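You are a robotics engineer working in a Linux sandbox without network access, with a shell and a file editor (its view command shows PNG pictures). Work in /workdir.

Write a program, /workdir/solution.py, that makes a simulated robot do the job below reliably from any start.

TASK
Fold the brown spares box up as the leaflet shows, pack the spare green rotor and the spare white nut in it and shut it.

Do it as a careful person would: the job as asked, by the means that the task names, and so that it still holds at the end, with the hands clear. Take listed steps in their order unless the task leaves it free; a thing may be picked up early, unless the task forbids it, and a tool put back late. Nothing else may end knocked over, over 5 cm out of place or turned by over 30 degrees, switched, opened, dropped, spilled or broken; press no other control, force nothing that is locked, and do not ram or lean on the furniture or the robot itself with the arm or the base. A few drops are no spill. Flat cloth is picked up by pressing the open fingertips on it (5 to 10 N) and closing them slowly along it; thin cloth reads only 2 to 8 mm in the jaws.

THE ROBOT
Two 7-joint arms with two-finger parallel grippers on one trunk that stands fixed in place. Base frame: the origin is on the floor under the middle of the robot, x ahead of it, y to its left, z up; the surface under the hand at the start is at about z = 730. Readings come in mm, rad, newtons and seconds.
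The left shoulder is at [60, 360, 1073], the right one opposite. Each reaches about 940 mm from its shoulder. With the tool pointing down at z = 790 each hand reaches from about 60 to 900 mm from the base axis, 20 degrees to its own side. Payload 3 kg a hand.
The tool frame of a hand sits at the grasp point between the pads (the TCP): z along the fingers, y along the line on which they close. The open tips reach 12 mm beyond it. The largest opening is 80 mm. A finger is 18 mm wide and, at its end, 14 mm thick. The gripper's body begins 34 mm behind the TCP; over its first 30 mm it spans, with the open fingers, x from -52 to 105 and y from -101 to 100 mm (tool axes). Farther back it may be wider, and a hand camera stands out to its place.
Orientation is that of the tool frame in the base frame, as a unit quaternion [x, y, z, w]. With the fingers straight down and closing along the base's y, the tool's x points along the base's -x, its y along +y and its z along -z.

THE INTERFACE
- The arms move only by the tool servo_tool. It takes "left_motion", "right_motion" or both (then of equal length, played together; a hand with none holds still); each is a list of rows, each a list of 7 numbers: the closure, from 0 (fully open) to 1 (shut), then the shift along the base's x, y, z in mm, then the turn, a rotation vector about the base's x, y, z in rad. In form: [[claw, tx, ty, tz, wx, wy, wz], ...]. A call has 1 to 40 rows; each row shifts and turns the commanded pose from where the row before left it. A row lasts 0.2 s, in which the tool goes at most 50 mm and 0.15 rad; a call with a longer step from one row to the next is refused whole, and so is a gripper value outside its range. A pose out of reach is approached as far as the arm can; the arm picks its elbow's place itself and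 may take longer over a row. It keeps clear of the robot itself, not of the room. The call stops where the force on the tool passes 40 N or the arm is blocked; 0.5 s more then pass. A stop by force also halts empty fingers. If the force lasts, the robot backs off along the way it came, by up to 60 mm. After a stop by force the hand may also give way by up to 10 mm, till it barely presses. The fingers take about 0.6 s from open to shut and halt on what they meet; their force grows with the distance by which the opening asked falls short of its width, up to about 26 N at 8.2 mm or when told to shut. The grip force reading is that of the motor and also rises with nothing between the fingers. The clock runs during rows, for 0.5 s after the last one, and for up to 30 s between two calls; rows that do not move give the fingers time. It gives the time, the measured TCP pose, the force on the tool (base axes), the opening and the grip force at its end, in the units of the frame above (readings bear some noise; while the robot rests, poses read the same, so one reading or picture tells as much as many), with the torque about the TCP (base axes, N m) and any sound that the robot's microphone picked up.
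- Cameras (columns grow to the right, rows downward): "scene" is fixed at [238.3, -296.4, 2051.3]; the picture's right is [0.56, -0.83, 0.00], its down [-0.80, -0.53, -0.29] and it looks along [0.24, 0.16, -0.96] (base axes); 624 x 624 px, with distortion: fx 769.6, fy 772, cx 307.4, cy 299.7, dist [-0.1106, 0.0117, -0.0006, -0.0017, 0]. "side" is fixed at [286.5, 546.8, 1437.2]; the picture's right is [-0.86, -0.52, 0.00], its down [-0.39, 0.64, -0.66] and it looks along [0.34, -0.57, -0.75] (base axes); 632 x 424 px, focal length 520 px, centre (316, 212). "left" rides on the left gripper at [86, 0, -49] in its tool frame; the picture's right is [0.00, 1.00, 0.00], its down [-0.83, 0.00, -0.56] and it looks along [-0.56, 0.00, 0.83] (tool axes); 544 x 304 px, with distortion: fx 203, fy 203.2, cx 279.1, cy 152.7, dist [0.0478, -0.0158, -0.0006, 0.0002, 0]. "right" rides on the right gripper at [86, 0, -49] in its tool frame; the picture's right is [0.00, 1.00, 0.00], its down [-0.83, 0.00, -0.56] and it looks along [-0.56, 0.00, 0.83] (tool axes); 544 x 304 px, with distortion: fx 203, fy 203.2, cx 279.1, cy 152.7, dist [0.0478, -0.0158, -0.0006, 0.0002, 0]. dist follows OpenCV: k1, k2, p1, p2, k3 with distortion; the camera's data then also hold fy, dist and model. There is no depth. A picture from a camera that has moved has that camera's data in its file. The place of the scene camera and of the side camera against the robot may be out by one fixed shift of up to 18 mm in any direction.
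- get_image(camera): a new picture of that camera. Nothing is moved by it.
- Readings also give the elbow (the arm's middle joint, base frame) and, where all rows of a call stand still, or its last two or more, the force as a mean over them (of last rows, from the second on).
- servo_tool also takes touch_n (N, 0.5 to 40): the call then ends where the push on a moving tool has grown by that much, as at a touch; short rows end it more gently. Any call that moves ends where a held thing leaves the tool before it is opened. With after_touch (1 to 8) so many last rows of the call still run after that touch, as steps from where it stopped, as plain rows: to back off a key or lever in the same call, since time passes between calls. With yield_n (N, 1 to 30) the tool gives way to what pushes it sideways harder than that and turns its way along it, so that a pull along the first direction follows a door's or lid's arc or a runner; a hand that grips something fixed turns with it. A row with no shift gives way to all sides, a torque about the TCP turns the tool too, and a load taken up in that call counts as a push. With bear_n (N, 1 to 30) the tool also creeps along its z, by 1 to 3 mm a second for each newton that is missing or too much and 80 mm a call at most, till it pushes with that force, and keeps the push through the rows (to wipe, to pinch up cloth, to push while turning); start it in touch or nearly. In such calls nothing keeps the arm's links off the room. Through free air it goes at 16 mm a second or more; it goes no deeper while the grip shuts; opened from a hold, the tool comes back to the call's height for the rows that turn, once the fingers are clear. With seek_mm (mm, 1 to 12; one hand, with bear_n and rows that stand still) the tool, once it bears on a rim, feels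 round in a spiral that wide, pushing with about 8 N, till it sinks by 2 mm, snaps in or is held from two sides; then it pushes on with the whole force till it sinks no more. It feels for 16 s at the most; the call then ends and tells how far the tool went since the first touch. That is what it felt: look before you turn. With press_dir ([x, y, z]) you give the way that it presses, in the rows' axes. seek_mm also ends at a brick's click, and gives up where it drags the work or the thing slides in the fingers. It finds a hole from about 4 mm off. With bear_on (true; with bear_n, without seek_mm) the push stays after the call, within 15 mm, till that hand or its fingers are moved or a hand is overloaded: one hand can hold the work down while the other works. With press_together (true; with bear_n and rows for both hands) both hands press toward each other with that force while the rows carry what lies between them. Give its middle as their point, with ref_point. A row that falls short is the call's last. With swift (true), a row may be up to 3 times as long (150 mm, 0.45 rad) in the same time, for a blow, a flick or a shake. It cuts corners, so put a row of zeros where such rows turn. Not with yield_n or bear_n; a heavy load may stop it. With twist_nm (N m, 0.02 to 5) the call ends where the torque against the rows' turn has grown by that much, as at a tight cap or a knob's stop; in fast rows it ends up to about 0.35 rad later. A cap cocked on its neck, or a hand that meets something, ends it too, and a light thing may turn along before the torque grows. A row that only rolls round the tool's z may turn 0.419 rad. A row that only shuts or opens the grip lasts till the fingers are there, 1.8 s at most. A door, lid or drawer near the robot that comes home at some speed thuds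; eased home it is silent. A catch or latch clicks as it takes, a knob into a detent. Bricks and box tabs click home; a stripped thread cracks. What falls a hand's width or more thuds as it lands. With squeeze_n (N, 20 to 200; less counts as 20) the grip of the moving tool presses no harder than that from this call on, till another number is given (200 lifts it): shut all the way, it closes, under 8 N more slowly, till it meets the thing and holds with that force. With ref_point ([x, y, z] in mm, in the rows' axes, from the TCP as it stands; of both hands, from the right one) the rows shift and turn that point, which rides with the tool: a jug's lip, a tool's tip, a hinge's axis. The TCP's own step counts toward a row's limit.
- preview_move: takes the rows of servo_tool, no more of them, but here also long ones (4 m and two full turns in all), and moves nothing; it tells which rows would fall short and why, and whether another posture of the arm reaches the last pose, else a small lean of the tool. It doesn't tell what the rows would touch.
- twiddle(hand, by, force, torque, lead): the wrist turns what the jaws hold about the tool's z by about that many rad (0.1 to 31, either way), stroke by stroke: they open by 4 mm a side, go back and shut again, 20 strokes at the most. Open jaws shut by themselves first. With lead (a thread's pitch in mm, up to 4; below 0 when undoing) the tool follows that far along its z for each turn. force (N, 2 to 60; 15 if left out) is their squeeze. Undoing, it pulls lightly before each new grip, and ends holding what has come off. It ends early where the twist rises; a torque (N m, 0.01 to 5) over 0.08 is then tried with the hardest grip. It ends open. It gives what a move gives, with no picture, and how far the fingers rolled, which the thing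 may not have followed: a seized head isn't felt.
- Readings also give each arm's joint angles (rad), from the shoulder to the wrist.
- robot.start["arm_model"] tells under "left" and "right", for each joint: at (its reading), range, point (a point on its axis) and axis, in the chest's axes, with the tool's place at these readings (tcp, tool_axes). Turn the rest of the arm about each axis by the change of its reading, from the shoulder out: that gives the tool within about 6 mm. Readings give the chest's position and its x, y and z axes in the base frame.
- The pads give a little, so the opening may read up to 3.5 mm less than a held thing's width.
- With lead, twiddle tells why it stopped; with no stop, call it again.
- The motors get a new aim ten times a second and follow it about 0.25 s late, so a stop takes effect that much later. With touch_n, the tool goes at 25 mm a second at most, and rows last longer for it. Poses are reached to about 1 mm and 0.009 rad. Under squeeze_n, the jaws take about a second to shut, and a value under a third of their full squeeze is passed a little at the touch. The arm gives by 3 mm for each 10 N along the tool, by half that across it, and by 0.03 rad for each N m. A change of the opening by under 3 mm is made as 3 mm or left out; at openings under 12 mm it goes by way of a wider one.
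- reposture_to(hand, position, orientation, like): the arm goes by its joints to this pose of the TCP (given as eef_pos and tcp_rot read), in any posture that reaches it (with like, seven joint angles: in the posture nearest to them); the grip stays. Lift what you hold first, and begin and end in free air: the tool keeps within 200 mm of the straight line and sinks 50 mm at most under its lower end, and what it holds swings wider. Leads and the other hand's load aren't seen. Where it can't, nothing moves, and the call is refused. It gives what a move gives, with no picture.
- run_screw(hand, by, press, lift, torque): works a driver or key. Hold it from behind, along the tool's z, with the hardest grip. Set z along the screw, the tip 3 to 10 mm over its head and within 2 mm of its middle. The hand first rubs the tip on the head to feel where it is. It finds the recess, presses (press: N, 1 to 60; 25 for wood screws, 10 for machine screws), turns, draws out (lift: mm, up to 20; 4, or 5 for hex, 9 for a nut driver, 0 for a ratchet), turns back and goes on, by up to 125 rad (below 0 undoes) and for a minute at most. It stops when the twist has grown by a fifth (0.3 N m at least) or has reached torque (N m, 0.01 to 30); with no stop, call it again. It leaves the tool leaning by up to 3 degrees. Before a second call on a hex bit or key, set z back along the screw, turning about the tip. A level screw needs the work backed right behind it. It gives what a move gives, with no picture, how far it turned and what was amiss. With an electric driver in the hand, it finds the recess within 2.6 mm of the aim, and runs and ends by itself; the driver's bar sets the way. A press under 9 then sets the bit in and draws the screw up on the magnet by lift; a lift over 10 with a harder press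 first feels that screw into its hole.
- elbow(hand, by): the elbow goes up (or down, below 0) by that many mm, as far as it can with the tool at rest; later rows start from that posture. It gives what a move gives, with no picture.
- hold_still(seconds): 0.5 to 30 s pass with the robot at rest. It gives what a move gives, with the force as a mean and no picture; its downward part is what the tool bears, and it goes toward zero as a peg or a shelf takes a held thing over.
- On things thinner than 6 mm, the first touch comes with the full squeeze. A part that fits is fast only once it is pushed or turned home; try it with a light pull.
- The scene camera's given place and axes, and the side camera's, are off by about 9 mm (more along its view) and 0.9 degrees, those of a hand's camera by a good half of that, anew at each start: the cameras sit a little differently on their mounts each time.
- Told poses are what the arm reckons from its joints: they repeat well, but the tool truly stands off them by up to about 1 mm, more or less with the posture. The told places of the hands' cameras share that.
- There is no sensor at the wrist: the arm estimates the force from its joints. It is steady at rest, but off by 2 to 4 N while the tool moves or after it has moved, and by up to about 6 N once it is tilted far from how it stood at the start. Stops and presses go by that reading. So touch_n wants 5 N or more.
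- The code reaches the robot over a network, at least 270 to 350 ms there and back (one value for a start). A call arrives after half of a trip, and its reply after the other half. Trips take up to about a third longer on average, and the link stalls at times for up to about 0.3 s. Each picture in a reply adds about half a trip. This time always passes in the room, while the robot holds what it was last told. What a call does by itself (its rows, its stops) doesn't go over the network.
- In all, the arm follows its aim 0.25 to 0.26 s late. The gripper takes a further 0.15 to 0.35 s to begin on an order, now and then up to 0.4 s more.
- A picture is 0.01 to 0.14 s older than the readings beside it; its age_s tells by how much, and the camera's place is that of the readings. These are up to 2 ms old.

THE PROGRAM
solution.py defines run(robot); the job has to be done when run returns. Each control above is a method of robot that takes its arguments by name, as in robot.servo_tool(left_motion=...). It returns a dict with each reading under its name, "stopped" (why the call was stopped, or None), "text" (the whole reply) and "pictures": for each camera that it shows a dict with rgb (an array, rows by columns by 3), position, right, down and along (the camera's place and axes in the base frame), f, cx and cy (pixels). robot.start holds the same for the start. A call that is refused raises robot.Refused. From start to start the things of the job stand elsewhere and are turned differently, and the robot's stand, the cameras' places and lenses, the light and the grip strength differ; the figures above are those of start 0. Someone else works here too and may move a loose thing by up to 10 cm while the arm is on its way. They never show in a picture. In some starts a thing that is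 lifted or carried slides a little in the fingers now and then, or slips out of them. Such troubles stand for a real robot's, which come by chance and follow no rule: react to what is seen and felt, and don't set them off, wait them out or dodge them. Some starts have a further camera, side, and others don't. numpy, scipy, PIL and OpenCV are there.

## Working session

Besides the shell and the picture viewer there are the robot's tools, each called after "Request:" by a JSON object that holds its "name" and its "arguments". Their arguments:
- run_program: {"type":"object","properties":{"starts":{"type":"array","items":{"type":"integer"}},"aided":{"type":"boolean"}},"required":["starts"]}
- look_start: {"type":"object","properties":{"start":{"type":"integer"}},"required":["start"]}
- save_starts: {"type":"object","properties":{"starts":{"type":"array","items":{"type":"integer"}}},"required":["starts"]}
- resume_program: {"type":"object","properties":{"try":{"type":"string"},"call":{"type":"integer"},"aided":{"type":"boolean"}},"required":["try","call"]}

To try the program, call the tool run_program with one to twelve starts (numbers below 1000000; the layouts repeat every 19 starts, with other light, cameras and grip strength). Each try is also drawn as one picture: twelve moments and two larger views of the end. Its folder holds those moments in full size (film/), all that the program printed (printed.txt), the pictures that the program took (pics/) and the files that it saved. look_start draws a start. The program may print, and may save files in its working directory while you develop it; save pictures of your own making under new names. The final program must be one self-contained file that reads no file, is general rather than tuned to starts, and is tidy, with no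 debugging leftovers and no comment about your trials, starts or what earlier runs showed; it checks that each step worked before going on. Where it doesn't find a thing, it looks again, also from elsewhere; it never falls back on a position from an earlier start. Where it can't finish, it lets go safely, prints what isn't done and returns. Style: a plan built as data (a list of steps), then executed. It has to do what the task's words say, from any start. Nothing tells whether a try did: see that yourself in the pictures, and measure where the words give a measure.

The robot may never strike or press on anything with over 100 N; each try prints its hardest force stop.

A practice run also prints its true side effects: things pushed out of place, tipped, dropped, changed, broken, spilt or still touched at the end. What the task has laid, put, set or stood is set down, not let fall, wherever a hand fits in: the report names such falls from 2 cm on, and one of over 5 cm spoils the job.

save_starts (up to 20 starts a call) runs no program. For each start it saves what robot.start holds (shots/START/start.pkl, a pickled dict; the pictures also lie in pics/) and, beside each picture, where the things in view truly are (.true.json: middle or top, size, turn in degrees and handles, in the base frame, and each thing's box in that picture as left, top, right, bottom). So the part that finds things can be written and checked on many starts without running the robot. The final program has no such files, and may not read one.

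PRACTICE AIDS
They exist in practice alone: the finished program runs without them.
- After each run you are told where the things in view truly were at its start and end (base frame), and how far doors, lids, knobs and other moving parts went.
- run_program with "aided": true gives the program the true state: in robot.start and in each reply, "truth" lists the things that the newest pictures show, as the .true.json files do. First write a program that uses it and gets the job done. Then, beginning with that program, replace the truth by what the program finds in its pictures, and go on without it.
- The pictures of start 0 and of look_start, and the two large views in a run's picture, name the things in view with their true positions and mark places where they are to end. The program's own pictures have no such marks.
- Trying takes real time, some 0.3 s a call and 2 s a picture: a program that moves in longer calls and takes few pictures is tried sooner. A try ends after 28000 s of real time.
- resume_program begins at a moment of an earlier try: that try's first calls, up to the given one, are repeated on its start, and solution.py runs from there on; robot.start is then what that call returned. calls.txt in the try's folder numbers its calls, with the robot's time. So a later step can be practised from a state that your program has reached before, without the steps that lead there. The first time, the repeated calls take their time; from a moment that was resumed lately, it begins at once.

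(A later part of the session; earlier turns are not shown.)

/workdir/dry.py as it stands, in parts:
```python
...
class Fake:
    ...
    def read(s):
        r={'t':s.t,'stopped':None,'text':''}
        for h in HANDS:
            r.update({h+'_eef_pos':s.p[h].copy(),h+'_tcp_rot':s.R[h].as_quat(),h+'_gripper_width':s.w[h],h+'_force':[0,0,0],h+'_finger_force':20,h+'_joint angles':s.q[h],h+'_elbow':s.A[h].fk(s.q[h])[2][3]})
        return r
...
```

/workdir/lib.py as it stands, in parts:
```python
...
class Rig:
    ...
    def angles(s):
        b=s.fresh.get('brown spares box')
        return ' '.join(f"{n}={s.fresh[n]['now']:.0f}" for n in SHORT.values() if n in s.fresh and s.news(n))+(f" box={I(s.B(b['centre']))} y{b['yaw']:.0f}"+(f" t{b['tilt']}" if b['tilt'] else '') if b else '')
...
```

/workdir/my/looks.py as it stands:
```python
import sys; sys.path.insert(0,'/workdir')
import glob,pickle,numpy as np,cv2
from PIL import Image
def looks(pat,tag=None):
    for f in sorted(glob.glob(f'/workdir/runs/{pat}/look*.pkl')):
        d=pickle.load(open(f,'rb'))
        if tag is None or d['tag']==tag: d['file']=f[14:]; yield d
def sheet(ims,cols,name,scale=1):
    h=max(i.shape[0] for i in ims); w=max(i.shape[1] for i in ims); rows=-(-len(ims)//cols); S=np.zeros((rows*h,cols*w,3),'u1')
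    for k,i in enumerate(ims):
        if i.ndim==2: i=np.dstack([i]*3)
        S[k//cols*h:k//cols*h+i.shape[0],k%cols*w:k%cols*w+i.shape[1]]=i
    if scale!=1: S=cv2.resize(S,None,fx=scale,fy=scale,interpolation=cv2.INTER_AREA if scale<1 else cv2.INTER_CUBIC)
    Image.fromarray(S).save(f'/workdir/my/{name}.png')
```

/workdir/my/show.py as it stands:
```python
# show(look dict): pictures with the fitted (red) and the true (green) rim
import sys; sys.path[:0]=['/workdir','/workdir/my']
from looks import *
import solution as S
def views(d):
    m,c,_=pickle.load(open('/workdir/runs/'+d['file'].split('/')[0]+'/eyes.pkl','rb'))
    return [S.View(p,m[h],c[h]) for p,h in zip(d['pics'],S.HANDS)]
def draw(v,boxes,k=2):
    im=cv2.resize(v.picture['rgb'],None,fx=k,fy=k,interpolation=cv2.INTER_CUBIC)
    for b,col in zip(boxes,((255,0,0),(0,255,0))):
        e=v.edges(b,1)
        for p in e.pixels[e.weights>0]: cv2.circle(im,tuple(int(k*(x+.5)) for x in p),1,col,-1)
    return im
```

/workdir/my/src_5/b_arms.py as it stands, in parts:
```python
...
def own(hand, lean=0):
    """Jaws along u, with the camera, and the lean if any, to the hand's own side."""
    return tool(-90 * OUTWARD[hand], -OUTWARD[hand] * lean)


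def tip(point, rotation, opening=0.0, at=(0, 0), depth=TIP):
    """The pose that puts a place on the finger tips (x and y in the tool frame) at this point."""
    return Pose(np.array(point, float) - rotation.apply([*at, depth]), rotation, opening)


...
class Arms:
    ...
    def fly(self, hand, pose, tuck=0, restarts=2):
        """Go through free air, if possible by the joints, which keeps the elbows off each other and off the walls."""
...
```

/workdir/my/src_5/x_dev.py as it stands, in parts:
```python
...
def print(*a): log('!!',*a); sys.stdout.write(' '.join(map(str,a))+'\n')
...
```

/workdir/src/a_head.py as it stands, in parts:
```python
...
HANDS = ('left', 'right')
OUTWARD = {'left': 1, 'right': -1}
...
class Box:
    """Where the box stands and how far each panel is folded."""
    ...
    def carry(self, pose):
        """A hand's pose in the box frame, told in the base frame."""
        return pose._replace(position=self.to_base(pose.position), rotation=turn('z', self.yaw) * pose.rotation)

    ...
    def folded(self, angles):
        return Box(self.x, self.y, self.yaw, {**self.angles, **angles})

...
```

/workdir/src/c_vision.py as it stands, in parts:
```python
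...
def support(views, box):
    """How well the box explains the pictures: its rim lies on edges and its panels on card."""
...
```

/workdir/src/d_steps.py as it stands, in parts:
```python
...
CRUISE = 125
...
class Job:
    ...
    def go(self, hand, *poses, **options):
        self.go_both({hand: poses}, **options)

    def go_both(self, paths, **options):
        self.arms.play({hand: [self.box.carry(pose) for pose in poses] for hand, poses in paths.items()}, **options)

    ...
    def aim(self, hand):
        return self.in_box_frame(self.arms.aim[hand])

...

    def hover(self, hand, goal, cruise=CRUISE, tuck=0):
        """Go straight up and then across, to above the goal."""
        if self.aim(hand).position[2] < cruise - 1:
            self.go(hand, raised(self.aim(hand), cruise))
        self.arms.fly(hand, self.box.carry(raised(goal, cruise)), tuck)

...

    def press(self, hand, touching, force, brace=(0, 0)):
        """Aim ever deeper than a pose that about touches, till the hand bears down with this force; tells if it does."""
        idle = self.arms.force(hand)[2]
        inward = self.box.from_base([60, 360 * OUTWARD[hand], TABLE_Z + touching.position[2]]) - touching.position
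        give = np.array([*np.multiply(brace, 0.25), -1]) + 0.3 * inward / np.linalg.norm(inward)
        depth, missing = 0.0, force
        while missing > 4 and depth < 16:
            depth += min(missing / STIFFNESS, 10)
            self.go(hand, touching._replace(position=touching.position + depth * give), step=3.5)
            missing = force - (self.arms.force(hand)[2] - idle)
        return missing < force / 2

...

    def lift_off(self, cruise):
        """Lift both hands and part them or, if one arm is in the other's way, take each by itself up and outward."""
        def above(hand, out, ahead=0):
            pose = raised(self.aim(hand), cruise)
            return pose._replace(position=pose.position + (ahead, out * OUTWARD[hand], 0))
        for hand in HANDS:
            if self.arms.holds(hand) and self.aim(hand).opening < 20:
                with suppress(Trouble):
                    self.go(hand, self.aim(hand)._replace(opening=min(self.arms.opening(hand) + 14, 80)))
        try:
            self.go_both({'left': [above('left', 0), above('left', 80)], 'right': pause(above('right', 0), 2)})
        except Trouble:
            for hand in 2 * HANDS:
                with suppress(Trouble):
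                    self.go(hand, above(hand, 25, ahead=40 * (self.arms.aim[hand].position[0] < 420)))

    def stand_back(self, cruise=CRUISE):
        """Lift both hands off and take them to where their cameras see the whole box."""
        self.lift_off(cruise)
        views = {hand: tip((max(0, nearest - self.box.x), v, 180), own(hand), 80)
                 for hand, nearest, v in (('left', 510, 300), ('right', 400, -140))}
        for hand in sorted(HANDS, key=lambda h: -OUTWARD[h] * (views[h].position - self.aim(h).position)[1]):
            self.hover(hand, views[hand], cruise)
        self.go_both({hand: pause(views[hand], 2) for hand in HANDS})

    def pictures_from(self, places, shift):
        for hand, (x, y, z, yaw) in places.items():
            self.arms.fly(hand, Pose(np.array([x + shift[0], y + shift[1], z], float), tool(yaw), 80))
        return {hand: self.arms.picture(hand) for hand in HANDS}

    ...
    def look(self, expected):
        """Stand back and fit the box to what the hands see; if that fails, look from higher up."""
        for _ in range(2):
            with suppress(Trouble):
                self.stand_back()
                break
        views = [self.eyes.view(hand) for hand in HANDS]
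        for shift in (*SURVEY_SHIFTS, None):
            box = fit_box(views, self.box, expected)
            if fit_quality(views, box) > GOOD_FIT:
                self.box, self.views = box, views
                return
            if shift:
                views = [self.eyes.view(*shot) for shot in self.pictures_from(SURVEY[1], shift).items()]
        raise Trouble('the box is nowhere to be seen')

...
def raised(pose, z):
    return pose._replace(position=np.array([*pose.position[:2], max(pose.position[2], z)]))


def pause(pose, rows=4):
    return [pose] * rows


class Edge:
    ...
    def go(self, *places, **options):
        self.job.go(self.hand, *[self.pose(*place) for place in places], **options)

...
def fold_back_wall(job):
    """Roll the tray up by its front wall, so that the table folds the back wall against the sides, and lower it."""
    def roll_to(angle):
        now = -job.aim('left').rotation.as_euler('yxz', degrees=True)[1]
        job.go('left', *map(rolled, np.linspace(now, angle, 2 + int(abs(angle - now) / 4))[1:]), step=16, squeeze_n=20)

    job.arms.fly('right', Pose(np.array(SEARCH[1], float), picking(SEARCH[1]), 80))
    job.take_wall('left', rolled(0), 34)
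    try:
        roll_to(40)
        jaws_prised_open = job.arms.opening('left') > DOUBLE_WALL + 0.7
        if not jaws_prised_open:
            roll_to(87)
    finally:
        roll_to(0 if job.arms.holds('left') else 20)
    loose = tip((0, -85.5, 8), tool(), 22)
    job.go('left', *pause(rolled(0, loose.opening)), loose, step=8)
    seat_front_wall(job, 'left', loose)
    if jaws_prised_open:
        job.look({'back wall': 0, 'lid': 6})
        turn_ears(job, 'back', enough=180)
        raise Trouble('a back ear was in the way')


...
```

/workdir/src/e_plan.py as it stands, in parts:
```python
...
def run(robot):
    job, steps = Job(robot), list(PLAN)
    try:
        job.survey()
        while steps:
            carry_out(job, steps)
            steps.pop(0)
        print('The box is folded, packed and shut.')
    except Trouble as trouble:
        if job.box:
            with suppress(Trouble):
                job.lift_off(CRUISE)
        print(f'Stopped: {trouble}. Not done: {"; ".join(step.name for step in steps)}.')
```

```bash
cd /workdir; C=150 my/G 129 "^== spoil" 1,45 | sed -E 's/ [LR]:(cube|cam|body|wrist)-[A-Z]+-?[0-9]+//g'; my/S 129
```

```text
== spoil
[378] reach  R 0,-88,70 e 0,0,0 F -1,-1,0 w78.0 | FW=89 WT=90 IW=90 RS=89 RF=90 RB=87 LS=89 LF=90 LB=88
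[380] press  R -1,-89,63 e 1,0,6 F -2,-2,17 w77.7 |
[385] reach  L 55,55,47 e 0,0,0 F 0,-2,-2 |
[390] run  L 55,61,102 e 0,1,1 F 0,-1,1 | RB=68
>> at 494,18 y0.1 err 0.9,-0.5,0.1 q0.94 clicks 2
== fold the back wall
[410] reach  L -1,-86,44 e -1,0,0 F 1,0,-1 w34.6 |
[412] take_wall  L 0,-85,44 e 0,0,0 F 1,0,0 w9.1 | IW=91
[416] roll_to  L 0,-18,147 e 0,0,1 F 0,2,1 w10.5 | BW=9 LID=23 box=0,33 y-0 t32
[420] roll_to  L 0,121,181 e 0,-1,2 F 0,-3,1 w20.3 | LID=36 box=-1,149 y-0 t46
[425] roll_to  L 1,-86,50 e 1,-1,6 F 0,2,10 w9.4 | BW=-1 LID=11
[428] fold_back_wall  L 0,-85,20 e 0,1,0 F -1,-1,-1 w22.0 | WT=88
[430] press  L 0,-85,17 e 2,-1,9 F 1,-1,16 w22.0 |
[431] press  L 0,-85,17 e 4,-3,16 F 0,0,29 w22.0 | WT=91 IW=88
[433] seat  L 0,-85,20 e 0,1,0 F 0,-1,-2 w22.0 |
>> at 495,17 y-0.0 err 0.1,-1.7,-0.0 BW=3(-0) LID=7(11) q0.94 clicks 2
[461] reach  L 0,-86,44 e 0,0,0 F 1,-1,1 w33.9 | box=0,2 y0
[464] take_wall  L 0,-85,44 e 0,0,0 F 1,-1,1 w9.4 | IW=90
[467] roll_to  L 0,-17,148 e 0,1,1 F 1,-1,1 w11.2 | BW=9 LID=23 RB=70 box=0,34 y0 t32
[470] roll_to  L 0,-85,44 e 0,0,0 F 0,1,1 w9.4 | BW=0 LID=12
[472] fold_back_wall  L 0,-85,20 e 0,1,0 F -1,2,0 w21.3 | WT=89
[474] press  L 0,-85,17 e 2,-2,9 F 2,2,19 w21.3 |
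[476] press  L 0,-85,17 e 4,-3,15 F 2,1,31 w21.3 | WT=91 IW=88
[477] seat  L 1,-86,20 e 1,0,0 F 0,-1,0 w21.3 |
>> at 495,16 y0.3 err 0.6,-1.8,0.3 BW=4(-0) LID=6(12) q0.93 clicks 2
[497] reach  R 0,-89,70 e 0,-1,0 F 0,0,-1 w78.0 | box=-1,2 y-0
[498] press  R 0,-89,62 e 1,0,6 F -1,-2,15 w78.0 | box=-1,2 y-0
[505] reach  L -128,82,46 e 0,0,0 F 0,-1,-1 | box=-1,2 y-0
[510] turn_ears  L -76,50,47 e 1,0,0 F 3,-1,-2 | LB=172 box=-1,2 y-0
[514] turn_ears  L -60,132,102 e 0,0,0 F 0,0,1 | LB=93 box=-1,2 y-0
[515] hover  L -61,132,125 e -1,0,0 F -1,-1,0 | box=-1,2 y-0
[519] reach  L 128,82,46 e 0,0,0 F -1,-1,0 | box=-1,3 y-0
[524] turn_ears  L 76,50,47 e -1,0,0 F -3,0,-2 | RB=172 box=-1,3 y-0
[528] turn_ears  L 59,133,102 e -1,1,0 F -1,0,0 | RB=93 box=0,3 y-0
!! While trying to fold the back wall: a back ear was in the way
>> at 494,16 y0.1 err 0.4,-1.6,0.1 BW=3(-0) LID=7(12) q0.97 clicks 2
[552] reach  L 1,-85,44 e 1,0,1 F -1,-3,-2 w33.9 | box=0,2 y-0
[555] take_wall  L 0,-85,44 e 0,0,0 F -1,-3,-1 w9.4 | IW=90 box=-1,2 y-0
[559] roll_to  L 0,-17,148 e 0,0,1 F -1,-1,3 w10.1 | BW=14 LID=19 box=-1,31 y-0 t33
[562] roll_to  L 1,123,181 e 1,1,2 F 0,-1,2 w10.5 | BW=80 LID=12 box=0,96 y-0 t80
[567] roll_to  L 0,-85,44 e 0,0,1 F -1,-1,0 w9.4 | BW=26 box=0,2 y-0
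[570] fold_back_wall  L 0,-85,20 e 0,1,0 F -1,1,0 w22.4 | WT=89 box=0,2 y-0
[572] press  L 0,-85,17 e 2,-1,9 F -2,4,19 w22.4 | box=0,2 y-0
[573] press  L 0,-85,17 e 4,-3,16 F 0,2,30 w22.4 | WT=91 IW=88
129_start62
   fold back wall | @495,17 y-0.0 err 0.1,-1.7,-0.0 BW=3(-0) LID=7(11) q0.94 c2 | @495,16 y0.3 err 0.6,-1.8,0.3 BW=4(-0) LID=6(12) q0.93 c2 | !!  a back ear was in the way | @494,16 y0.1 err 0.4,-1.6,0.1 BW=3(-0) LID=7(12) q0.97 c2 | @496,-13 y-1.0 err 2.8,-31.1,-1.0 BW=28(26) LID=3(12) q0.62 c2 | @495,-15 y0.8 err 1.7,-32.6,0.8 BW=37(26) LID=-10(12) q0.60 c2 | @494,16 y0.1 err 1.4,-2.4,0.1 BW=29(26)
   bend near wing up | slide to 535,20 [50, 11, 31, 15, -11] | @534,19 y0.1 err 0.0,-2.1,0.1 q0.96 c2 | @533,23 y-0.1 err 0.1,-0.5,-0.1 BW=34(24) LID=-3(10) LW=95(91) q0.96 c2
   bend flap up | @533,21 y0.1 err 0.2,-3.5,0.1 BW=33(23) LID=-2(9) FL=9(68) q0.93 c2 | [820]reach:STOP l40 | !!  stopped in row 4 (left hand): the force on the tool passed its lim | @533,18 y0.2 err 0.3,-2.5,0.2 BW=34(22) LID=-8(9) FL=112(65) q0.93 c2
   shut lid | @534,18 y-0.6 err 0.6,-1.6,0.1 BW=85(88) LID=96(94) q0.92 c2
```

```bash
cd /workdir; python3 - <<'E'
import sys; sys.path[:0]=['/workdir','/workdir/my']
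from show import *
ims=[]
for d in looks('129_start62'):
    if 'fit' not in d: continue
    t=d['true']; f=d['fit']
    bad=np.hypot(t[0]-f[0],t[1]-f[1])>5 or any(abs(f[3][n]-t[3][n])>14 for n in d['expected'] if n in t[3])
    if not bad: continue
    V=views(d); f=S.Box(*d['fit']); T=f.folded({n:a for n,a in t[3].items() if n in d['expected']}); T.x,T.y,T.yaw=t[:3]
    print(d['file'],d['tag'],'support true %.0f fit %.0f'%(S.support(V,T),S.support(V,f)),{n:(round(f.angles[n]),round(t[3][n])) for n in d['expected']})
    ims+=[draw(V[0],(f,T),1)]
sheet(ims,2,'a',1.3)
E
```

```text
129_start62/look05.pkl fold the back wall support true 542 fit 399 {'back wall': (28, 26), 'lid': (3, 12)}
129_start62/look06.pkl fold the back wall support true 539 fit 393 {'back wall': (37, 26), 'lid': (-10, 12)}
129_start62/look11.pkl bend the flap up support true 561 fit 552 {'back wall': (33, 23), 'lid': (-2, 9), 'flap': (9, 68)}
129_start62/look12.pkl bend the flap up support true 604 fit 598 {'back wall': (34, 22), 'lid': (-8, 9), 'flap': (112, 65)}
```

View /workdir/my/a.png

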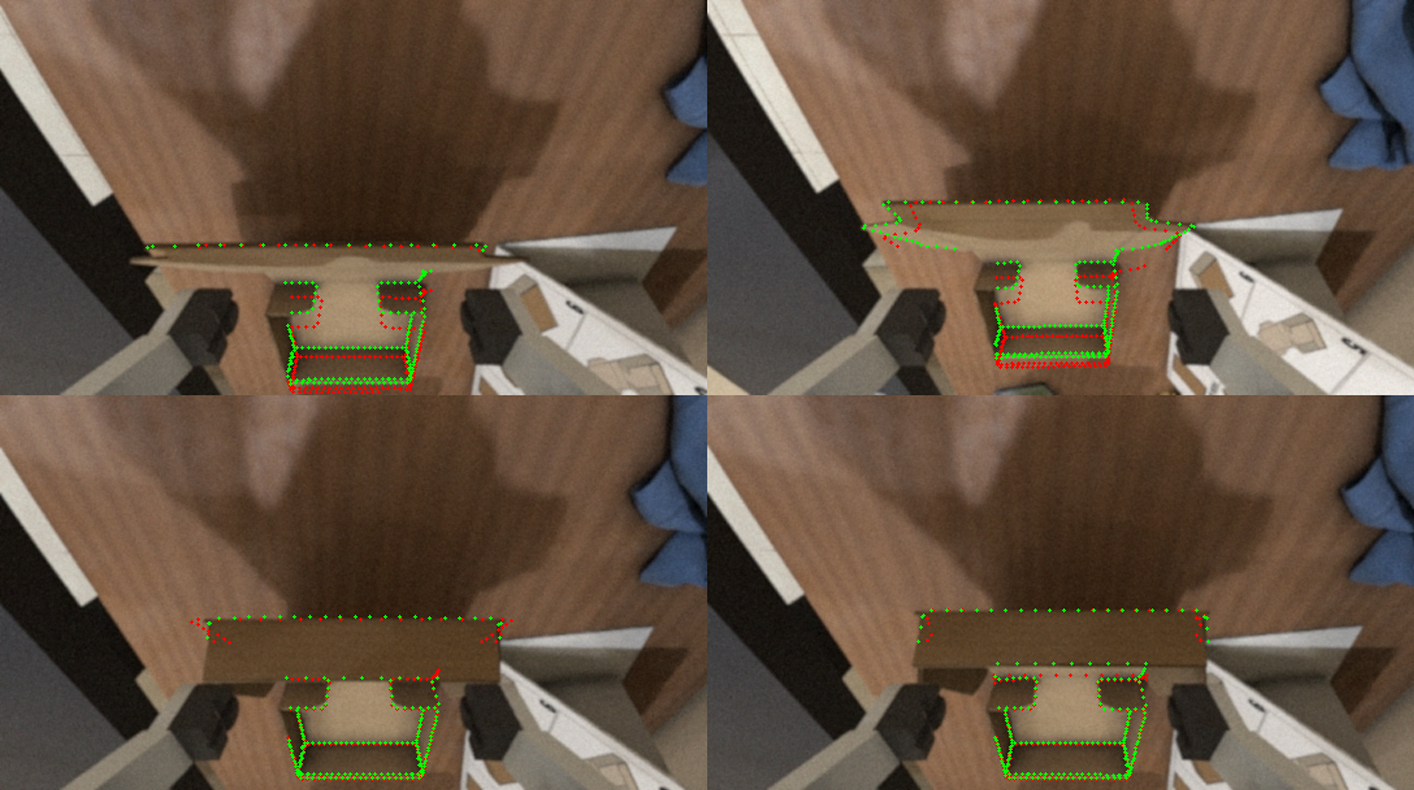

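```bash
cd /workdir; python3 - <<'E'
p='src/d_steps.py'; s=open(p).read()
s=s.replace("roll_to(40)","roll_to(48)").replace("DOUBLE_WALL + 0.7","DOUBLE_WALL + 1.2").replace("job.look({'back wall': 0, 'lid': 6})","job.look({'back wall': 0, 'lid': 8})")
old=s[s.index('    def stand_back'):s.index('    def pictures_from')]
new='''    def stand_back(self, lid_up):
        """Lift both hands off and take them to where their cameras see the whole box, and no panel edge-on."""
        self.lift_off()
        places = {'left': (510, 260, 260) if lid_up else (510, 300, 180), 'right': (400, -140, 180)}
        views = {hand: tip((max(0, nearest - self.box.x), v, z), own(hand), 80) for hand, (nearest, v, z) in places.items()}
        for hand in sorted(HANDS, key=lambda h: -OUTWARD[h] * (views[h].position - self.aim(h).position)[1]):
            self.hover(hand, views[hand])
        self.go_both({hand: pause(views[hand], 2) for hand in HANDS})

'''
s=s.replace(old,new)
s=s.replace("self.stand_back()","self.stand_back(lid_up=self.box.folded(expected).lid_slope > 15)")
s=s.replace("def lift_off(self, cruise):","def lift_off(self):").replace("pose = raised(self.aim(hand), cruise)\n","pose = raised(self.aim(hand), CRUISE)\n")
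old=s[s.index('    def hover'):s.index('    def press')]
new='''    def hover(self, hand, goal, tuck=0):
        """Go straight up and then across, to above the goal."""
        if self.aim(hand).position[2] < CRUISE - 1:
            self.go(hand, raised(self.aim(hand), CRUISE))
        self.arms.fly(hand, self.box.carry(raised(goal, CRUISE)), tuck)

    def reach(self, hand, goal, tuck=0):
        self.hover(hand, goal, tuck)
        self.go(hand, raised(goal, CRUISE), raised(goal, goal.position[2] + 15), goal)

'''
s=s.replace(old,new); open(p,'w').write(s)
p='src/e_plan.py'; s=open(p).read(); s=s.replace("job.lift_off(CRUISE)","job.lift_off()"); open(p,'w').write(s)
E
grep -n "cruise" src/d_steps.py src/e_plan.py dry.py; grep -n "stand_back\|lift_off" dry.py; ./B t
```

```text
73:Job.bear_down=lambda *a,**k:None; Job.pin=pin; Job.press=lambda *a:True; Arms.holds=lambda s,h:s.aim[h].opening<1 and "lift_off" not in [f.name for f in traceback.extract_stack()]
89:        step.action(job); job.stand_back(); job.box=job.box.folded({n:f.usual for n,f in step.folds.items()})
```

```bash
cd /workdir; sed -i 's/job.stand_back();/job.stand_back(job.box.folded({n:f.usual for n,f in step.folds.items()}).lid_slope>15);/' dry.py; ./B t
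```

```text
(no output)
```

Request:
{"name": "resume_program", "arguments": {"try": "126_start62", "call": 157, "aided": true}}

```text
start 62: the program ran to its end; ended at 862 s after 206 calls; force stops 0; side effects: none; picture: runs/130_start62/film.png
truly, at the start (base frame, mm): brown spares box middle [422.0, -3.0, 731.0], turned -21.0 degrees; spare green rotor middle [434.0, -360.0, 746.0], turned 50.0 degrees; brown spares box inside top [423.0, -2.0, 733.0], turned -21.0 degrees; spare white nut middle [461.0, -452.0, 743.0], turned 20.0 degrees; grey tray middle [440.0, -393.0, 735.0], turned 20.0 degrees; brown spares box right back ear middle [575.0, 58.0, 731.0], turned to 0.0 degrees (shut 90.0, open 0.0); brown spares box right side middle [534.0, -47.0, 731.0], turned to 0.0 degrees (shut 90.0, open 0.0); spares box leaflet middle [800.0, -20.0, 863.0], turned -82.0 degrees; brown spares box back wall middle [463.0, 102.0, 731.0], turned to -0.0 degrees (shut 90.0, open 0.0); brown spares box right lid wing middle [607.0, 165.0, 731.0], turned to 0.0 degrees (shut 90.0, open 0.0); brown spares box right front ear middle [492.0, -154.0, 731.0], turned to -0.0 degrees (shut 90.0, open 0.0); brown spares box lid middle [503.0, 203.0, 731.0], turned to 0.0 degrees (shut 90.0, open 0.0); brown spares box inner wall middle [361.0, -159.0, 731.0], turned to 0.0 degrees (shut 90.0, open 0.0); brown spares box wall top middle [371.0, -134.0, 731.0], turned to -0.0 degrees (shut 90.0, open 0.0); brown spares box front wall middle [381.0, -109.0, 731.0], turned to -0.0 degrees (shut 90.0, open 0.0); brown spares box left back ear middle [351.0, 146.0, 731.0], turned to 0.0 degrees (shut 90.0, open 0.0)
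truly, at the end (base frame, mm): brown spares box middle [532.0, 5.0, 731.0], turned -2.0 degrees; spare green rotor middle [505.0, 12.0, 745.0], turned 91.0 degrees; brown spares box inside top [532.0, 7.0, 733.0], turned -2.0 degrees; brown spares box wall top middle [529.0, -81.0, 780.0], turned to 89.7 degrees (shut 90.0, open 0.0); brown spares box front wall middle [529.0, -84.0, 756.0], turned to 89.4 degrees (shut 90.0, open 0.0); brown spares box inner wall middle [529.0, -77.0, 756.0], turned to 89.4 degrees (shut 90.0, open 0.0); brown spares box lid flap middle [529.0, -73.0, 754.0], turned to 86.9 degrees (shut 90.0, open 0.0); brown spares box lid middle [532.0, 11.0, 777.0], turned to 93.1 degrees (shut 90.0, open 0.0); brown spares box right lid wing middle [623.0, 6.0, 758.0], turned to 91.2 degrees (shut 90.0, open 0.0); brown spares box right side middle [628.0, 3.0, 756.0], turned to 89.5 degrees (shut 90.0, open 0.0); brown spares box left lid wing middle [440.0, 12.0, 758.0], turned to 91.3 degrees (shut 90.0, open 0.0); brown spares box left side middle [435.0, 8.0, 756.0], turned to 89.5 degrees (shut 90.0, open 0.0); brown spares box back wall middle [535.0, 95.0, 756.0], turned to 88.8 degrees (shut 90.0, open 0.0); brown spares box right back ear middle [604.0, 88.0, 756.0], turned to 91.6 degrees (shut 90.0, open 0.0); spares box leaflet middle [800.0, -20.0, 863.0], turned -82.0 degrees; grey tray middle [440.0, -393.0, 735.0], turned 20.0 degrees
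truly, parts that move: brown spares box right back ear turns from 90 (shut) to 0 (open) degrees: 0 at the start, 0 to 172 on the way, 91.6 at the end; brown spares box right side turns from 90 (shut) to 0 (open) degrees: 0 at the start, 0 to 89.5 on the way, 89.5 at the end; brown spares box back wall turns from 90 (shut) to 0 (open) degrees: -0 at the start, -0.8 to 90.6 on the way, 88.8 at the end; brown spares box right lid wing turns from 90 (shut) to 0 (open) degrees: 0 at the start, 0 to 172 on the way, 91.2 at the end; brown spares box right front ear turns from 90 (shut) to 0 (open) degrees: -0 at the start, -0 to 90 on the way, 89.6 at the end; brown spares box lid turns from 90 (shut) to 0 (open) degrees: 0 at the start, 0 to 93.1 on the way, 93.1 at the end; brown spares box inner wall turns from 90 (shut) to 0 (open) degrees: 0 at the start, 0 to 92.4 on the way, 89.4 at the end; brown spares box wall top turns from 90 (shut) to 0 (open) degrees: -0 at the start, -0 to 91.3 on the way, 89.7 at the end
While trying to fold the back wall: a back ear was in the way
```

```bash
cd /workdir; grep roll_to runs/130*/log.txt | sed -E 's/ [LR]:(cube|cam|body|wrist)-[A-Z]+-?[0-9]+//g'; C=500 my/S 130 -a
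```

```text
[417] roll_to  L 0,4,160 e 0,0,0 F 1,1,0 w11.5 | BW=9 LID=27 box=-1,48 y-0 t36
[421] roll_to  L 0,-86,44 e 0,0,0 F 0,0,4 w9.4 | WT=88 BW=-1 LID=8
[511] roll_to  L 0,4,161 e 0,0,1 F 1,-1,1 w10.1 | BW=27 LID=15 box=-1,39 y-0 t42
[514] roll_to  L 1,122,180 e 1,0,1 F 1,0,2 w9.8 | BW=82 LID=8 box=0,93 y-0 t82
[519] roll_to  L 0,-85,45 e 0,0,1 F 0,1,3 w9.4 | IW=90 BW=26
130_start62
   survey
   spoil | @494,18 y0.1 err 1.2,-0.7,0.1 q0.94 c2
   fold back wall | @493,18 y0.3 err 0.0,-0.5,0.3 BW=-2(-0) LID=10(8) q0.94 c2 | !!  a back ear was in the way | @493,18 y0.1 err -0.0,-0.6,0.1 BW=2(-0) LID=5(8) q0.97 c2 | @493,17 y0.2 err 1.1,-3.4,0.2 BW=28(26) LID=4(7) q0.97 c2
   bend far wing up | @494,18 y0.7 err 0.3,-2.0,0.1 BW=29(27) LID=3(7) RW=89(91) q0.95 c2
   bend near wing up | slide to 535,20 [50, 11, 31, 15, -11] | @534,18 y0.1 err 0.0,-1.5,0.1 q0.96 c2 | @533,16 y0.1 err 0.3,-4.2,0.1 BW=30(27) LID=1(7) LW=90(91) q0.96 c2
   bend flap up | @533,17 y0.2 err 1.0,-3.1,0.2 BW=33(27) LID=-2(7) FL=76(69) q0.94 c2
   pack rotor | @533,17 y0.1 err 0.1,-3.2,0.1 q0.94 c2
   pack nut | @533,17 y0.1 err 0.0,-3.2,0.1 q0.94 c2
   shut lid | @532,4 y-1.9 err -0.0,-1.0,-0.2 BW=88(89) LID=93(93) q0.92 c2
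```

```bash
cd /workdir; sed -i 's/DOUBLE_WALL + 1.2/DOUBLE_WALL + 0.8/' src/d_steps.py; ./B; mkdir -p my/src_6; cp src/*.py my/src_6/
```

```text
(no output)
```

Request:
{"name": "run_program", "arguments": {"starts": [65,66,67,68,69], "aided": true}}

```text
start 65: the program ran to its end; ended at 682 s after 294 calls; force stops 0; side effects: none; picture: runs/131_start65/film.png
truly, at the start (base frame, mm): brown spares box middle [498.0, 40.0, 731.0], turned -12.0 degrees; spare green rotor middle [566.0, -328.0, 746.0], turned 169.0 degrees; brown spares box inside top [499.0, 41.0, 733.0], turned -12.0 degrees; spare white nut middle [634.0, -260.0, 743.0], turned 139.0 degrees; grey tray middle [593.0, -307.0, 735.0], turned 139.0 degrees; brown spares box right lid wing middle [654.0, 236.0, 731.0], turned to 0.0 degrees (shut 90.0, open 0.0); brown spares box right back ear middle [640.0, 125.0, 731.0], turned to 0.0 degrees (shut 90.0, open 0.0); spares box leaflet middle [869.0, 40.0, 863.0], turned -83.0 degrees; brown spares box lid middle [545.0, 256.0, 731.0], turned to 0.0 degrees (shut 90.0, open 0.0); brown spares box back wall middle [522.0, 150.0, 731.0], turned to -0.0 degrees (shut 90.0, open 0.0); brown spares box inner wall middle [463.0, -124.0, 731.0], turned to 0.0 degrees (shut 90.0, open 0.0); brown spares box right side middle [616.0, 14.0, 731.0], turned to 0.0 degrees (shut 90.0, open 0.0); brown spares box wall top middle [469.0, -98.0, 731.0], turned to -0.0 degrees (shut 90.0, open 0.0); brown spares box lid flap middle [567.0, 357.0, 731.0], turned to 0.0 degrees (shut 90.0, open 0.0); brown spares box right front ear middle [592.0, -98.0, 731.0], turned to -0.0 degrees (shut 90.0, open 0.0); brown spares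 box front wall middle [475.0, -71.0, 731.0], turned to -0.0 degrees (shut 90.0, open 0.0)
truly, at the end (base frame, mm): brown spares box middle [521.0, 73.0, 731.0], turned -1.0 degrees; spare green rotor middle [487.0, 72.0, 745.0], turned -163.0 degrees; brown spares box inside top [521.0, 75.0, 733.0], turned -1.0 degrees; spare white nut middle [578.0, 72.0, 742.0], turned 140.0 degrees; brown spares box wall top middle [519.0, -13.0, 779.0], turned to 90.7 degrees (shut 90.0, open 0.0); brown spares box front wall middle [519.0, -16.0, 756.0], turned to 89.4 degrees (shut 90.0, open 0.0); brown spares box inner wall middle [520.0, -9.0, 756.0], turned to 88.5 degrees (shut 90.0, open 0.0); brown spares box lid flap middle [520.0, -5.0, 755.0], turned to 86.7 degrees (shut 90.0, open 0.0); brown spares box right front ear middle [587.0, -13.0, 756.0], turned to 89.6 degrees (shut 90.0, open 0.0); brown spares box left front ear middle [452.0, -12.0, 756.0], turned to 89.6 degrees (shut 90.0, open 0.0); brown spares box lid middle [521.0, 80.0, 777.0], turned to 93.2 degrees (shut 90.0, open 0.0); brown spares box right lid wing middle [612.0, 76.0, 758.0], turned to 90.9 degrees (shut 90.0, open 0.0); brown spares box left lid wing middle [429.0, 78.0, 758.0], turned to 91.0 degrees (shut 90.0, open 0.0); brown spares box right side middle [617.0, 72.0, 756.0], turned to 89.4 degrees (shut 90.0, open 0.0); brown spares box left side middle [424.0, 75.0, 756.0], turned to 89.4 degrees (shut 90.0, open 0.0); brown spares box back wall middle [522.0, 163.0, 756.0], turned to 88.5 degrees (shut 90.0, open 0.0)
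truly, parts that move: brown spares box right lid wing turns from 90 (shut) to 0 (open) degrees: 0 at the start, 0 to 172 on the way, 90.9 at the end; brown spares box right back ear turns from 90 (shut) to 0 (open) degrees: 0 at the start, -76.9 to 168.1 on the way, 89.7 at the end; brown spares box lid turns from 90 (shut) to 0 (open) degrees: 0 at the start, -1.3 to 93.2 on the way, 93.2 at the end; brown spares box back wall turns from 90 (shut) to 0 (open) degrees: -0 at the start, -0.2 to 90.5 on the way, 88.5 at the end; brown spares box inner wall turns from 90 (shut) to 0 (open) degrees: 0 at the start, -1.4 to 113.3 on the way, 88.5 at the end; brown spares box right side turns from 90 (shut) to 0 (open) degrees: 0 at the start, 0 to 160.5 on the way, 89.4 at the end; brown spares box wall top turns from 90 (shut) to 0 (open) degrees: -0 at the start, -1.1 to 90.7 on the way, 90.7 at the end; brown spares box lid flap turns from 90 (shut) to 0 (open) degrees: 0 at the start, 0 to 132.8 on the way, 86.7 at the end
The box is folded, packed and shut.

start 66: the program ran to its end; ended at 700 s after 308 calls; force stops 1, the hardest at 42 N; side effects: none; picture: runs/131_start66/film.png
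truly, at the start (base frame, mm): brown spares box middle [467.0, 1.0, 731.0], turned 24.0 degrees; spare green rotor middle [490.0, -362.0, 746.0], turned -95.0 degrees; brown spares box inside top [466.0, 3.0, 733.0], turned 24.0 degrees; spare white nut middle [415.0, -302.0, 743.0], turned -125.0 degrees; grey tray middle [465.0, -338.0, 735.0], turned -125.0 degrees; brown spares box right side middle [577.0, 50.0, 731.0], turned to 0.0 degrees (shut 90.0, open 0.0); brown spares box right front ear middle [624.0, -55.0, 731.0], turned to -0.0 degrees (shut 90.0, open 0.0); brown spares box right back ear middle [532.0, 153.0, 731.0], turned to 0.0 degrees (shut 90.0, open 0.0); spares box leaflet middle [854.0, 51.0, 863.0], turned -99.0 degrees; brown spares box left front ear middle [403.0, -153.0, 731.0], turned to -0.0 degrees (shut 90.0, open 0.0); brown spares box front wall middle [513.0, -103.0, 731.0], turned to -0.0 degrees (shut 90.0, open 0.0); brown spares box back wall middle [421.0, 105.0, 731.0], turned to -0.0 degrees (shut 90.0, open 0.0); brown spares box wall top middle [524.0, -128.0, 731.0], turned to -0.0 degrees (shut 90.0, open 0.0); brown spares box inner wall middle [535.0, -152.0, 731.0], turned to -0.0 degrees (shut 90.0, open 0.0); brown spares box right lid wing middle [477.0, 251.0, 731.0], turned to 0.0 degrees (shut 90.0, open 0.0); brown spares box left side middle [357.0, -48.0, 731.0], turned to 0.0 degrees (shut 90.0, open 0.0)
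truly, at the end (base frame, mm): brown spares box middle [531.0, -2.0, 731.0], turned -2.0 degrees; spare green rotor middle [508.0, 2.0, 745.0], turned -57.0 degrees; brown spares box inside top [531.0, 0.0, 733.0], turned -2.0 degrees; spare white nut middle [588.0, 1.0, 742.0], turned -106.0 degrees; brown spares box wall top middle [529.0, -88.0, 780.0], turned to 89.0 degrees (shut 90.0, open 0.0); brown spares box front wall middle [529.0, -91.0, 756.0], turned to 89.4 degrees (shut 90.0, open 0.0); brown spares box inner wall middle [529.0, -84.0, 756.0], turned to 90.1 degrees (shut 90.0, open 0.0); brown spares box lid flap middle [529.0, -79.0, 753.0], turned to 85.5 degrees (shut 90.0, open 0.0); brown spares box right front ear middle [596.0, -89.0, 756.0], turned to 89.6 degrees (shut 90.0, open 0.0); brown spares box left front ear middle [461.0, -86.0, 756.0], turned to 89.6 degrees (shut 90.0, open 0.0); brown spares box lid middle [531.0, 5.0, 776.0], turned to 94.3 degrees (shut 90.0, open 0.0); brown spares box right lid wing middle [623.0, 0.0, 757.0], turned to 90.8 degrees (shut 90.0, open 0.0); brown spares box right side middle [628.0, -4.0, 756.0], turned to 89.6 degrees (shut 90.0, open 0.0); brown spares box left lid wing middle [440.0, 5.0, 757.0], turned to 91.0 degrees (shut 90.0, open 0.0); brown spares box left side middle [434.0, 1.0, 756.0], turned to 89.6 degrees (shut 90.0, open 0.0); brown spares box back wall middle [534.0, 88.0, 756.0], turned to 87.9 degrees (shut 90.0, open 0.0)
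truly, parts that move: brown spares box right side turns from 90 (shut) to 0 (open) degrees: 0 at the start, 0 to 160.7 on the way, 89.6 at the end; brown spares box right front ear turns from 90 (shut) to 0 (open) degrees: -0 at the start, -77.3 to 165.3 on the way, 89.6 at the end; brown spares box right back ear turns from 90 (shut) to 0 (open) degrees: 0 at the start, -77.2 to 166.3 on the way, 89.9 at the end; brown spares box left front ear turns from 90 (shut) to 0 (open) degrees: -0 at the start, -78.9 to 167.4 on the way, 89.6 at the end; brown spares box front wall turns from 90 (shut) to 0 (open) degrees: -0 at the start, -0 to 92.8 on the way, 89.4 at the end; brown spares box back wall turns from 90 (shut) to 0 (open) degrees: -0 at the start, -0.2 to 90.5 on the way, 87.9 at the end; brown spares box wall top turns from 90 (shut) to 0 (open) degrees: -0 at the start, -1 to 90.6 on the way, 89 at the end; brown spares box inner wall turns from 90 (shut) to 0 (open) degrees: -0 at the start, -0.8 to 114.1 on the way, 90.1 at the end
The box is folded, packed and shut.

start 67: the program ran to its end; ended at 712 s after 306 calls; force stops 0; side effects: none; picture: runs/131_start67/film.png
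truly, at the start (base frame, mm): brown spares box middle [409.0, -62.0, 731.0], turned -19.0 degrees; spare green rotor middle [390.0, -334.0, 746.0], turned 105.0 degrees; brown spares box inside top [410.0, -60.0, 733.0], turned -19.0 degrees; spare white nut middle [481.0, -363.0, 743.0], turned 75.0 degrees; grey tray middle [421.0, -348.0, 735.0], turned 75.0 degrees; spares box leaflet middle [816.0, 3.0, 863.0], turned -77.0 degrees; brown spares box inner wall middle [355.0, -221.0, 731.0], turned to 0.0 degrees (shut 90.0, open 0.0); brown spares box right back ear middle [560.0, 6.0, 731.0], turned to 0.0 degrees (shut 90.0, open 0.0); brown spares box wall top middle [364.0, -195.0, 731.0], turned to -0.0 degrees (shut 90.0, open 0.0); brown spares box right lid wing middle [587.0, 115.0, 731.0], turned to 0.0 degrees (shut 90.0, open 0.0); brown spares box right front ear middle [486.0, -210.0, 731.0], turned to -0.0 degrees (shut 90.0, open 0.0); brown spares box front wall middle [373.0, -169.0, 731.0], turned to -0.0 degrees (shut 90.0, open 0.0); brown spares box right side middle [524.0, -101.0, 731.0], turned to 0.0 degrees (shut 90.0, open 0.0); brown spares box back wall middle [446.0, 45.0, 731.0], turned to -0.0 degrees (shut 90.0, open 0.0); brown spares box lid middle [481.0, 147.0, 731.0], turned to 0.0 degrees (shut 90.0, open 0.0); brown spares box left front ear middle [258.0, -132.0, 731.0], turned to -0.0 degrees (shut 90.0, open 0.0)
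truly, at the end (base frame, mm): brown spares box middle [522.0, -11.0, 731.0], turned -2.0 degrees; spare green rotor middle [487.0, -2.0, 745.0], turned 137.0 degrees; brown spares box inside top [522.0, -10.0, 733.0], turned -2.0 degrees; spare white nut middle [577.0, -8.0, 742.0], turned 117.0 degrees; brown spares box wall top middle [519.0, -97.0, 780.0], turned to 90.5 degrees (shut 90.0, open 0.0); brown spares box front wall middle [519.0, -101.0, 756.0], turned to 89.4 degrees (shut 90.0, open 0.0); brown spares box inner wall middle [519.0, -93.0, 756.0], turned to 88.7 degrees (shut 90.0, open 0.0); brown spares box lid flap middle [519.0, -90.0, 754.0], turned to 87.1 degrees (shut 90.0, open 0.0); brown spares box right front ear middle [587.0, -99.0, 756.0], turned to 89.6 degrees (shut 90.0, open 0.0); brown spares box left front ear middle [452.0, -95.0, 756.0], turned to 89.6 degrees (shut 90.0, open 0.0); brown spares box lid middle [522.0, -6.0, 777.0], turned to 92.9 degrees (shut 90.0, open 0.0); brown spares box right lid wing middle [614.0, -11.0, 758.0], turned to 90.8 degrees (shut 90.0, open 0.0); brown spares box right side middle [618.0, -14.0, 756.0], turned to 89.4 degrees (shut 90.0, open 0.0); brown spares box left lid wing middle [430.0, -5.0, 758.0], turned to 91.0 degrees (shut 90.0, open 0.0); brown spares box left side middle [425.0, -8.0, 756.0], turned to 89.4 degrees (shut 90.0, open 0.0); brown spares box back wall middle [525.0, 78.0, 756.0], turned to 89.0 degrees (shut 90.0, open 0.0)
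truly, parts that move: brown spares box inner wall turns from 90 (shut) to 0 (open) degrees: 0 at the start, -0.8 to 116.2 on the way, 88.7 at the end; brown spares box right back ear turns from 90 (shut) to 0 (open) degrees: 0 at the start, -78.5 to 170.2 on the way, 90.3 at the end; brown spares box wall top turns from 90 (shut) to 0 (open) degrees: -0 at the start, -0.8 to 90.6 on the way, 90.5 at the end; brown spares box right lid wing turns from 90 (shut) to 0 (open) degrees: 0 at the start, 0 to 172 on the way, 90.8 at the end; brown spares box right front ear turns from 90 (shut) to 0 (open) degrees: -0 at the start, -78.6 to 165.5 on the way, 89.6 at the end; brown spares box front wall turns from 90 (shut) to 0 (open) degrees: -0 at the start, -0 to 91.5 on the way, 89.4 at the end; brown spares box right side turns from 90 (shut) to 0 (open) degrees: 0 at the start, 0 to 161 on the way, 89.4 at the end; brown spares box back wall turns from 90 (shut) to 0 (open) degrees: -0 at the start, -0.2 to 90.5 on the way, 89 at the end
The box is folded, packed and shut.

start 68: the program ran to its end; ended at 701 s after 299 calls; force stops 1, the hardest at 45 N; side effects: none; picture: runs/131_start68/film.png
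truly, at the start (base frame, mm): brown spares box middle [611.0, 74.0, 731.0], turned -8.0 degrees; spare green rotor middle [586.0, -297.0, 746.0], turned 19.0 degrees; brown spares box inside top [612.0, 76.0, 733.0], turned -8.0 degrees; spare white nut middle [562.0, -389.0, 743.0], turned -11.0 degrees; brown spares box back wall middle [628.0, 186.0, 731.0], turned to -0.0 degrees (shut 90.0, open 0.0); brown spares box right side middle [731.0, 57.0, 731.0], turned to 0.0 degrees (shut 90.0, open 0.0); brown spares box left side middle [492.0, 92.0, 731.0], turned to 0.0 degrees (shut 90.0, open 0.0); brown spares box right back ear middle [747.0, 168.0, 731.0], turned to 0.0 degrees (shut 90.0, open 0.0); brown spares box left back ear middle [509.0, 204.0, 731.0], turned to 0.0 degrees (shut 90.0, open 0.0); brown spares box front wall middle [595.0, -38.0, 731.0], turned to -0.0 degrees (shut 90.0, open 0.0); brown spares box lid middle [644.0, 293.0, 731.0], turned to 0.0 degrees (shut 90.0, open 0.0); brown spares box wall top middle [591.0, -65.0, 731.0], turned to -0.0 degrees (shut 90.0, open 0.0); brown spares box right front ear middle [714.0, -57.0, 731.0], turned to -0.0 degrees (shut 90.0, open 0.0); brown spares box right lid wing middle [754.0, 280.0, 731.0], turned to 0.0 degrees (shut 90.0, open 0.0); brown spares box left front ear middle [475.0, -22.0, 731.0], turned to -0.0 degrees (shut 90.0, open 0.0); brown spares box left lid wing middle [535.0, 313.0, 731.0], turned to 0.0 degrees (shut 90.0, open 0.0)
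truly, at the end (base frame, mm): brown spares box middle [551.0, 38.0, 731.0], turned -3.0 degrees; spare green rotor middle [528.0, 48.0, 745.0], turned 36.0 degrees; brown spares box inside top [551.0, 40.0, 733.0], turned -3.0 degrees; spare white nut middle [607.0, 39.0, 742.0], turned 47.0 degrees; brown spares box wall top middle [547.0, -48.0, 780.0], turned to 90.6 degrees (shut 90.0, open 0.0); brown spares box front wall middle [547.0, -51.0, 756.0], turned to 89.4 degrees (shut 90.0, open 0.0); brown spares box inner wall middle [547.0, -44.0, 756.0], turned to 88.6 degrees (shut 90.0, open 0.0); brown spares box lid flap middle [548.0, -40.0, 754.0], turned to 87.1 degrees (shut 90.0, open 0.0); brown spares box right front ear middle [615.0, -51.0, 756.0], turned to 89.6 degrees (shut 90.0, open 0.0); brown spares box left front ear middle [480.0, -44.0, 756.0], turned to 89.6 degrees (shut 90.0, open 0.0); brown spares box lid middle [552.0, 44.0, 777.0], turned to 92.9 degrees (shut 90.0, open 0.0); brown spares box right lid wing middle [643.0, 37.0, 758.0], turned to 91.3 degrees (shut 90.0, open 0.0); brown spares box right side middle [648.0, 34.0, 756.0], turned to 89.4 degrees (shut 90.0, open 0.0); brown spares box left lid wing middle [460.0, 46.0, 758.0], turned to 91.2 degrees (shut 90.0, open 0.0); brown spares box left side middle [455.0, 43.0, 756.0], turned to 89.4 degrees (shut 90.0, open 0.0); brown spares box back wall middle [556.0, 128.0, 756.0], turned to 89.1 degrees (shut 90.0, open 0.0)
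truly, parts that move: brown spares box back wall turns from 90 (shut) to 0 (open) degrees: -0 at the start, -0.2 to 90.5 on the way, 89.1 at the end; brown spares box right side turns from 90 (shut) to 0 (open) degrees: 0 at the start, 0 to 160.6 on the way, 89.4 at the end; brown spares box left side turns from 90 (shut) to 0 (open) degrees: 0 at the start, 0 to 161.5 on the way, 89.4 at the end; brown spares box right back ear turns from 90 (shut) to 0 (open) degrees: 0 at the start, -77.2 to 167.5 on the way, 89.5 at the end; brown spares box left back ear turns from 90 (shut) to 0 (open) degrees: 0 at the start, -78.9 to 170 on the way, 89.5 at the end; brown spares box front wall turns from 90 (shut) to 0 (open) degrees: -0 at the start, -0 to 91.5 on the way, 89.4 at the end; brown spares box lid turns from 90 (shut) to 0 (open) degrees: 0 at the start, -1.2 to 92.9 on the way, 92.9 at the end; brown spares box wall top turns from 90 (shut) to 0 (open) degrees: -0 at the start, -0.8 to 90.6 on the way, 90.6 at the end
The box is folded, packed and shut.

start 69: the program ran to its end; ended at 683 s after 290 calls; force stops 0; side effects: none; picture: runs/131_start69/film.png
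truly, at the start (base frame, mm): brown spares box middle [526.0, -3.0, 731.0], turned -4.0 degrees; spare green rotor middle [609.0, -348.0, 746.0], turned 41.0 degrees; brown spares box inside top [526.0, -1.0, 733.0], turned -4.0 degrees; spare white nut middle [623.0, -443.0, 743.0], turned 11.0 degrees; brown spares box back wall middle [533.0, 110.0, 731.0], turned to -0.0 degrees (shut 90.0, open 0.0); brown spares box right side middle [647.0, -10.0, 731.0], turned to 0.0 degrees (shut 90.0, open 0.0); brown spares box left side middle [406.0, 5.0, 731.0], turned to 0.0 degrees (shut 90.0, open 0.0); brown spares box front wall middle [519.0, -116.0, 731.0], turned to -0.0 degrees (shut 90.0, open 0.0); brown spares box right back ear middle [653.0, 102.0, 731.0], turned to 0.0 degrees (shut 90.0, open 0.0); brown spares box left back ear middle [413.0, 117.0, 731.0], turned to 0.0 degrees (shut 90.0, open 0.0); brown spares box wall top middle [518.0, -143.0, 731.0], turned to -0.0 degrees (shut 90.0, open 0.0); brown spares box right front ear middle [640.0, -125.0, 731.0], turned to -0.0 degrees (shut 90.0, open 0.0); brown spares box left front ear middle [399.0, -110.0, 731.0], turned to -0.0 degrees (shut 90.0, open 0.0); brown spares box inner wall middle [516.0, -170.0, 731.0], turned to 0.0 degrees (shut 90.0, open 0.0); brown spares box lid middle [540.0, 218.0, 731.0], turned to 0.0 degrees (shut 90.0, open 0.0); brown spares box right lid wing middle [651.0, 215.0, 731.0], turned to 0.0 degrees (shut 90.0, open 0.0)
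truly, at the end (base frame, mm): brown spares box middle [520.0, -21.0, 731.0], turned -6.0 degrees; spare green rotor middle [496.0, -12.0, 745.0], turned 74.0 degrees; brown spares box inside top [520.0, -19.0, 733.0], turned -6.0 degrees; spare white nut middle [577.0, -22.0, 742.0], turned 78.0 degrees; brown spares box wall top middle [511.0, -107.0, 779.0], turned to 91.2 degrees (shut 90.0, open 0.0); brown spares box front wall middle [510.0, -110.0, 756.0], turned to 89.4 degrees (shut 90.0, open 0.0); brown spares box inner wall middle [511.0, -103.0, 756.0], turned to 88.0 degrees (shut 90.0, open 0.0); brown spares box lid flap middle [512.0, -99.0, 753.0], turned to 86.7 degrees (shut 90.0, open 0.0); brown spares box right front ear middle [578.0, -114.0, 756.0], turned to 89.6 degrees (shut 90.0, open 0.0); brown spares box left front ear middle [444.0, -99.0, 756.0], turned to 89.6 degrees (shut 90.0, open 0.0); brown spares box lid middle [521.0, -15.0, 776.0], turned to 93.3 degrees (shut 90.0, open 0.0); brown spares box right lid wing middle [611.0, -27.0, 757.0], turned to 91.1 degrees (shut 90.0, open 0.0); brown spares box right side middle [616.0, -31.0, 756.0], turned to 89.9 degrees (shut 90.0, open 0.0); brown spares box left lid wing middle [429.0, -8.0, 757.0], turned to 91.3 degrees (shut 90.0, open 0.0); brown spares box left side middle [424.0, -11.0, 756.0], turned to 89.9 degrees (shut 90.0, open 0.0); brown spares box back wall middle [529.0, 68.0, 756.0], turned to 89.0 degrees (shut 90.0, open 0.0)
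truly, parts that move: brown spares box back wall turns from 90 (shut) to 0 (open) degrees: -0 at the start, -0.2 to 90.5 on the way, 89 at the end; brown spares box right side turns from 90 (shut) to 0 (open) degrees: 0 at the start, 0 to 160.6 on the way, 89.9 at the end; brown spares box left side turns from 90 (shut) to 0 (open) degrees: 0 at the start, 0 to 161.6 on the way, 89.9 at the end; brown spares box front wall turns from 90 (shut) to 0 (open) degrees: -0 at the start, -0 to 91.7 on the way, 89.4 at the end; brown spares box right back ear turns from 90 (shut) to 0 (open) degrees: 0 at the start, -77.2 to 168.6 on the way, 89.5 at the end; brown spares box left back ear turns from 90 (shut) to 0 (open) degrees: 0 at the start, -78.9 to 168.8 on the way, 89.5 at the end; brown spares box wall top turns from 90 (shut) to 0 (open) degrees: -0 at the start, -0.9 to 91.2 on the way, 91.2 at the end; brown spares box right front ear turns from 90 (shut) to 0 (open) degrees: -0 at the start, -77.2 to 166.2 on the way, 89.6 at the end
The box is folded, packed and shut.
```

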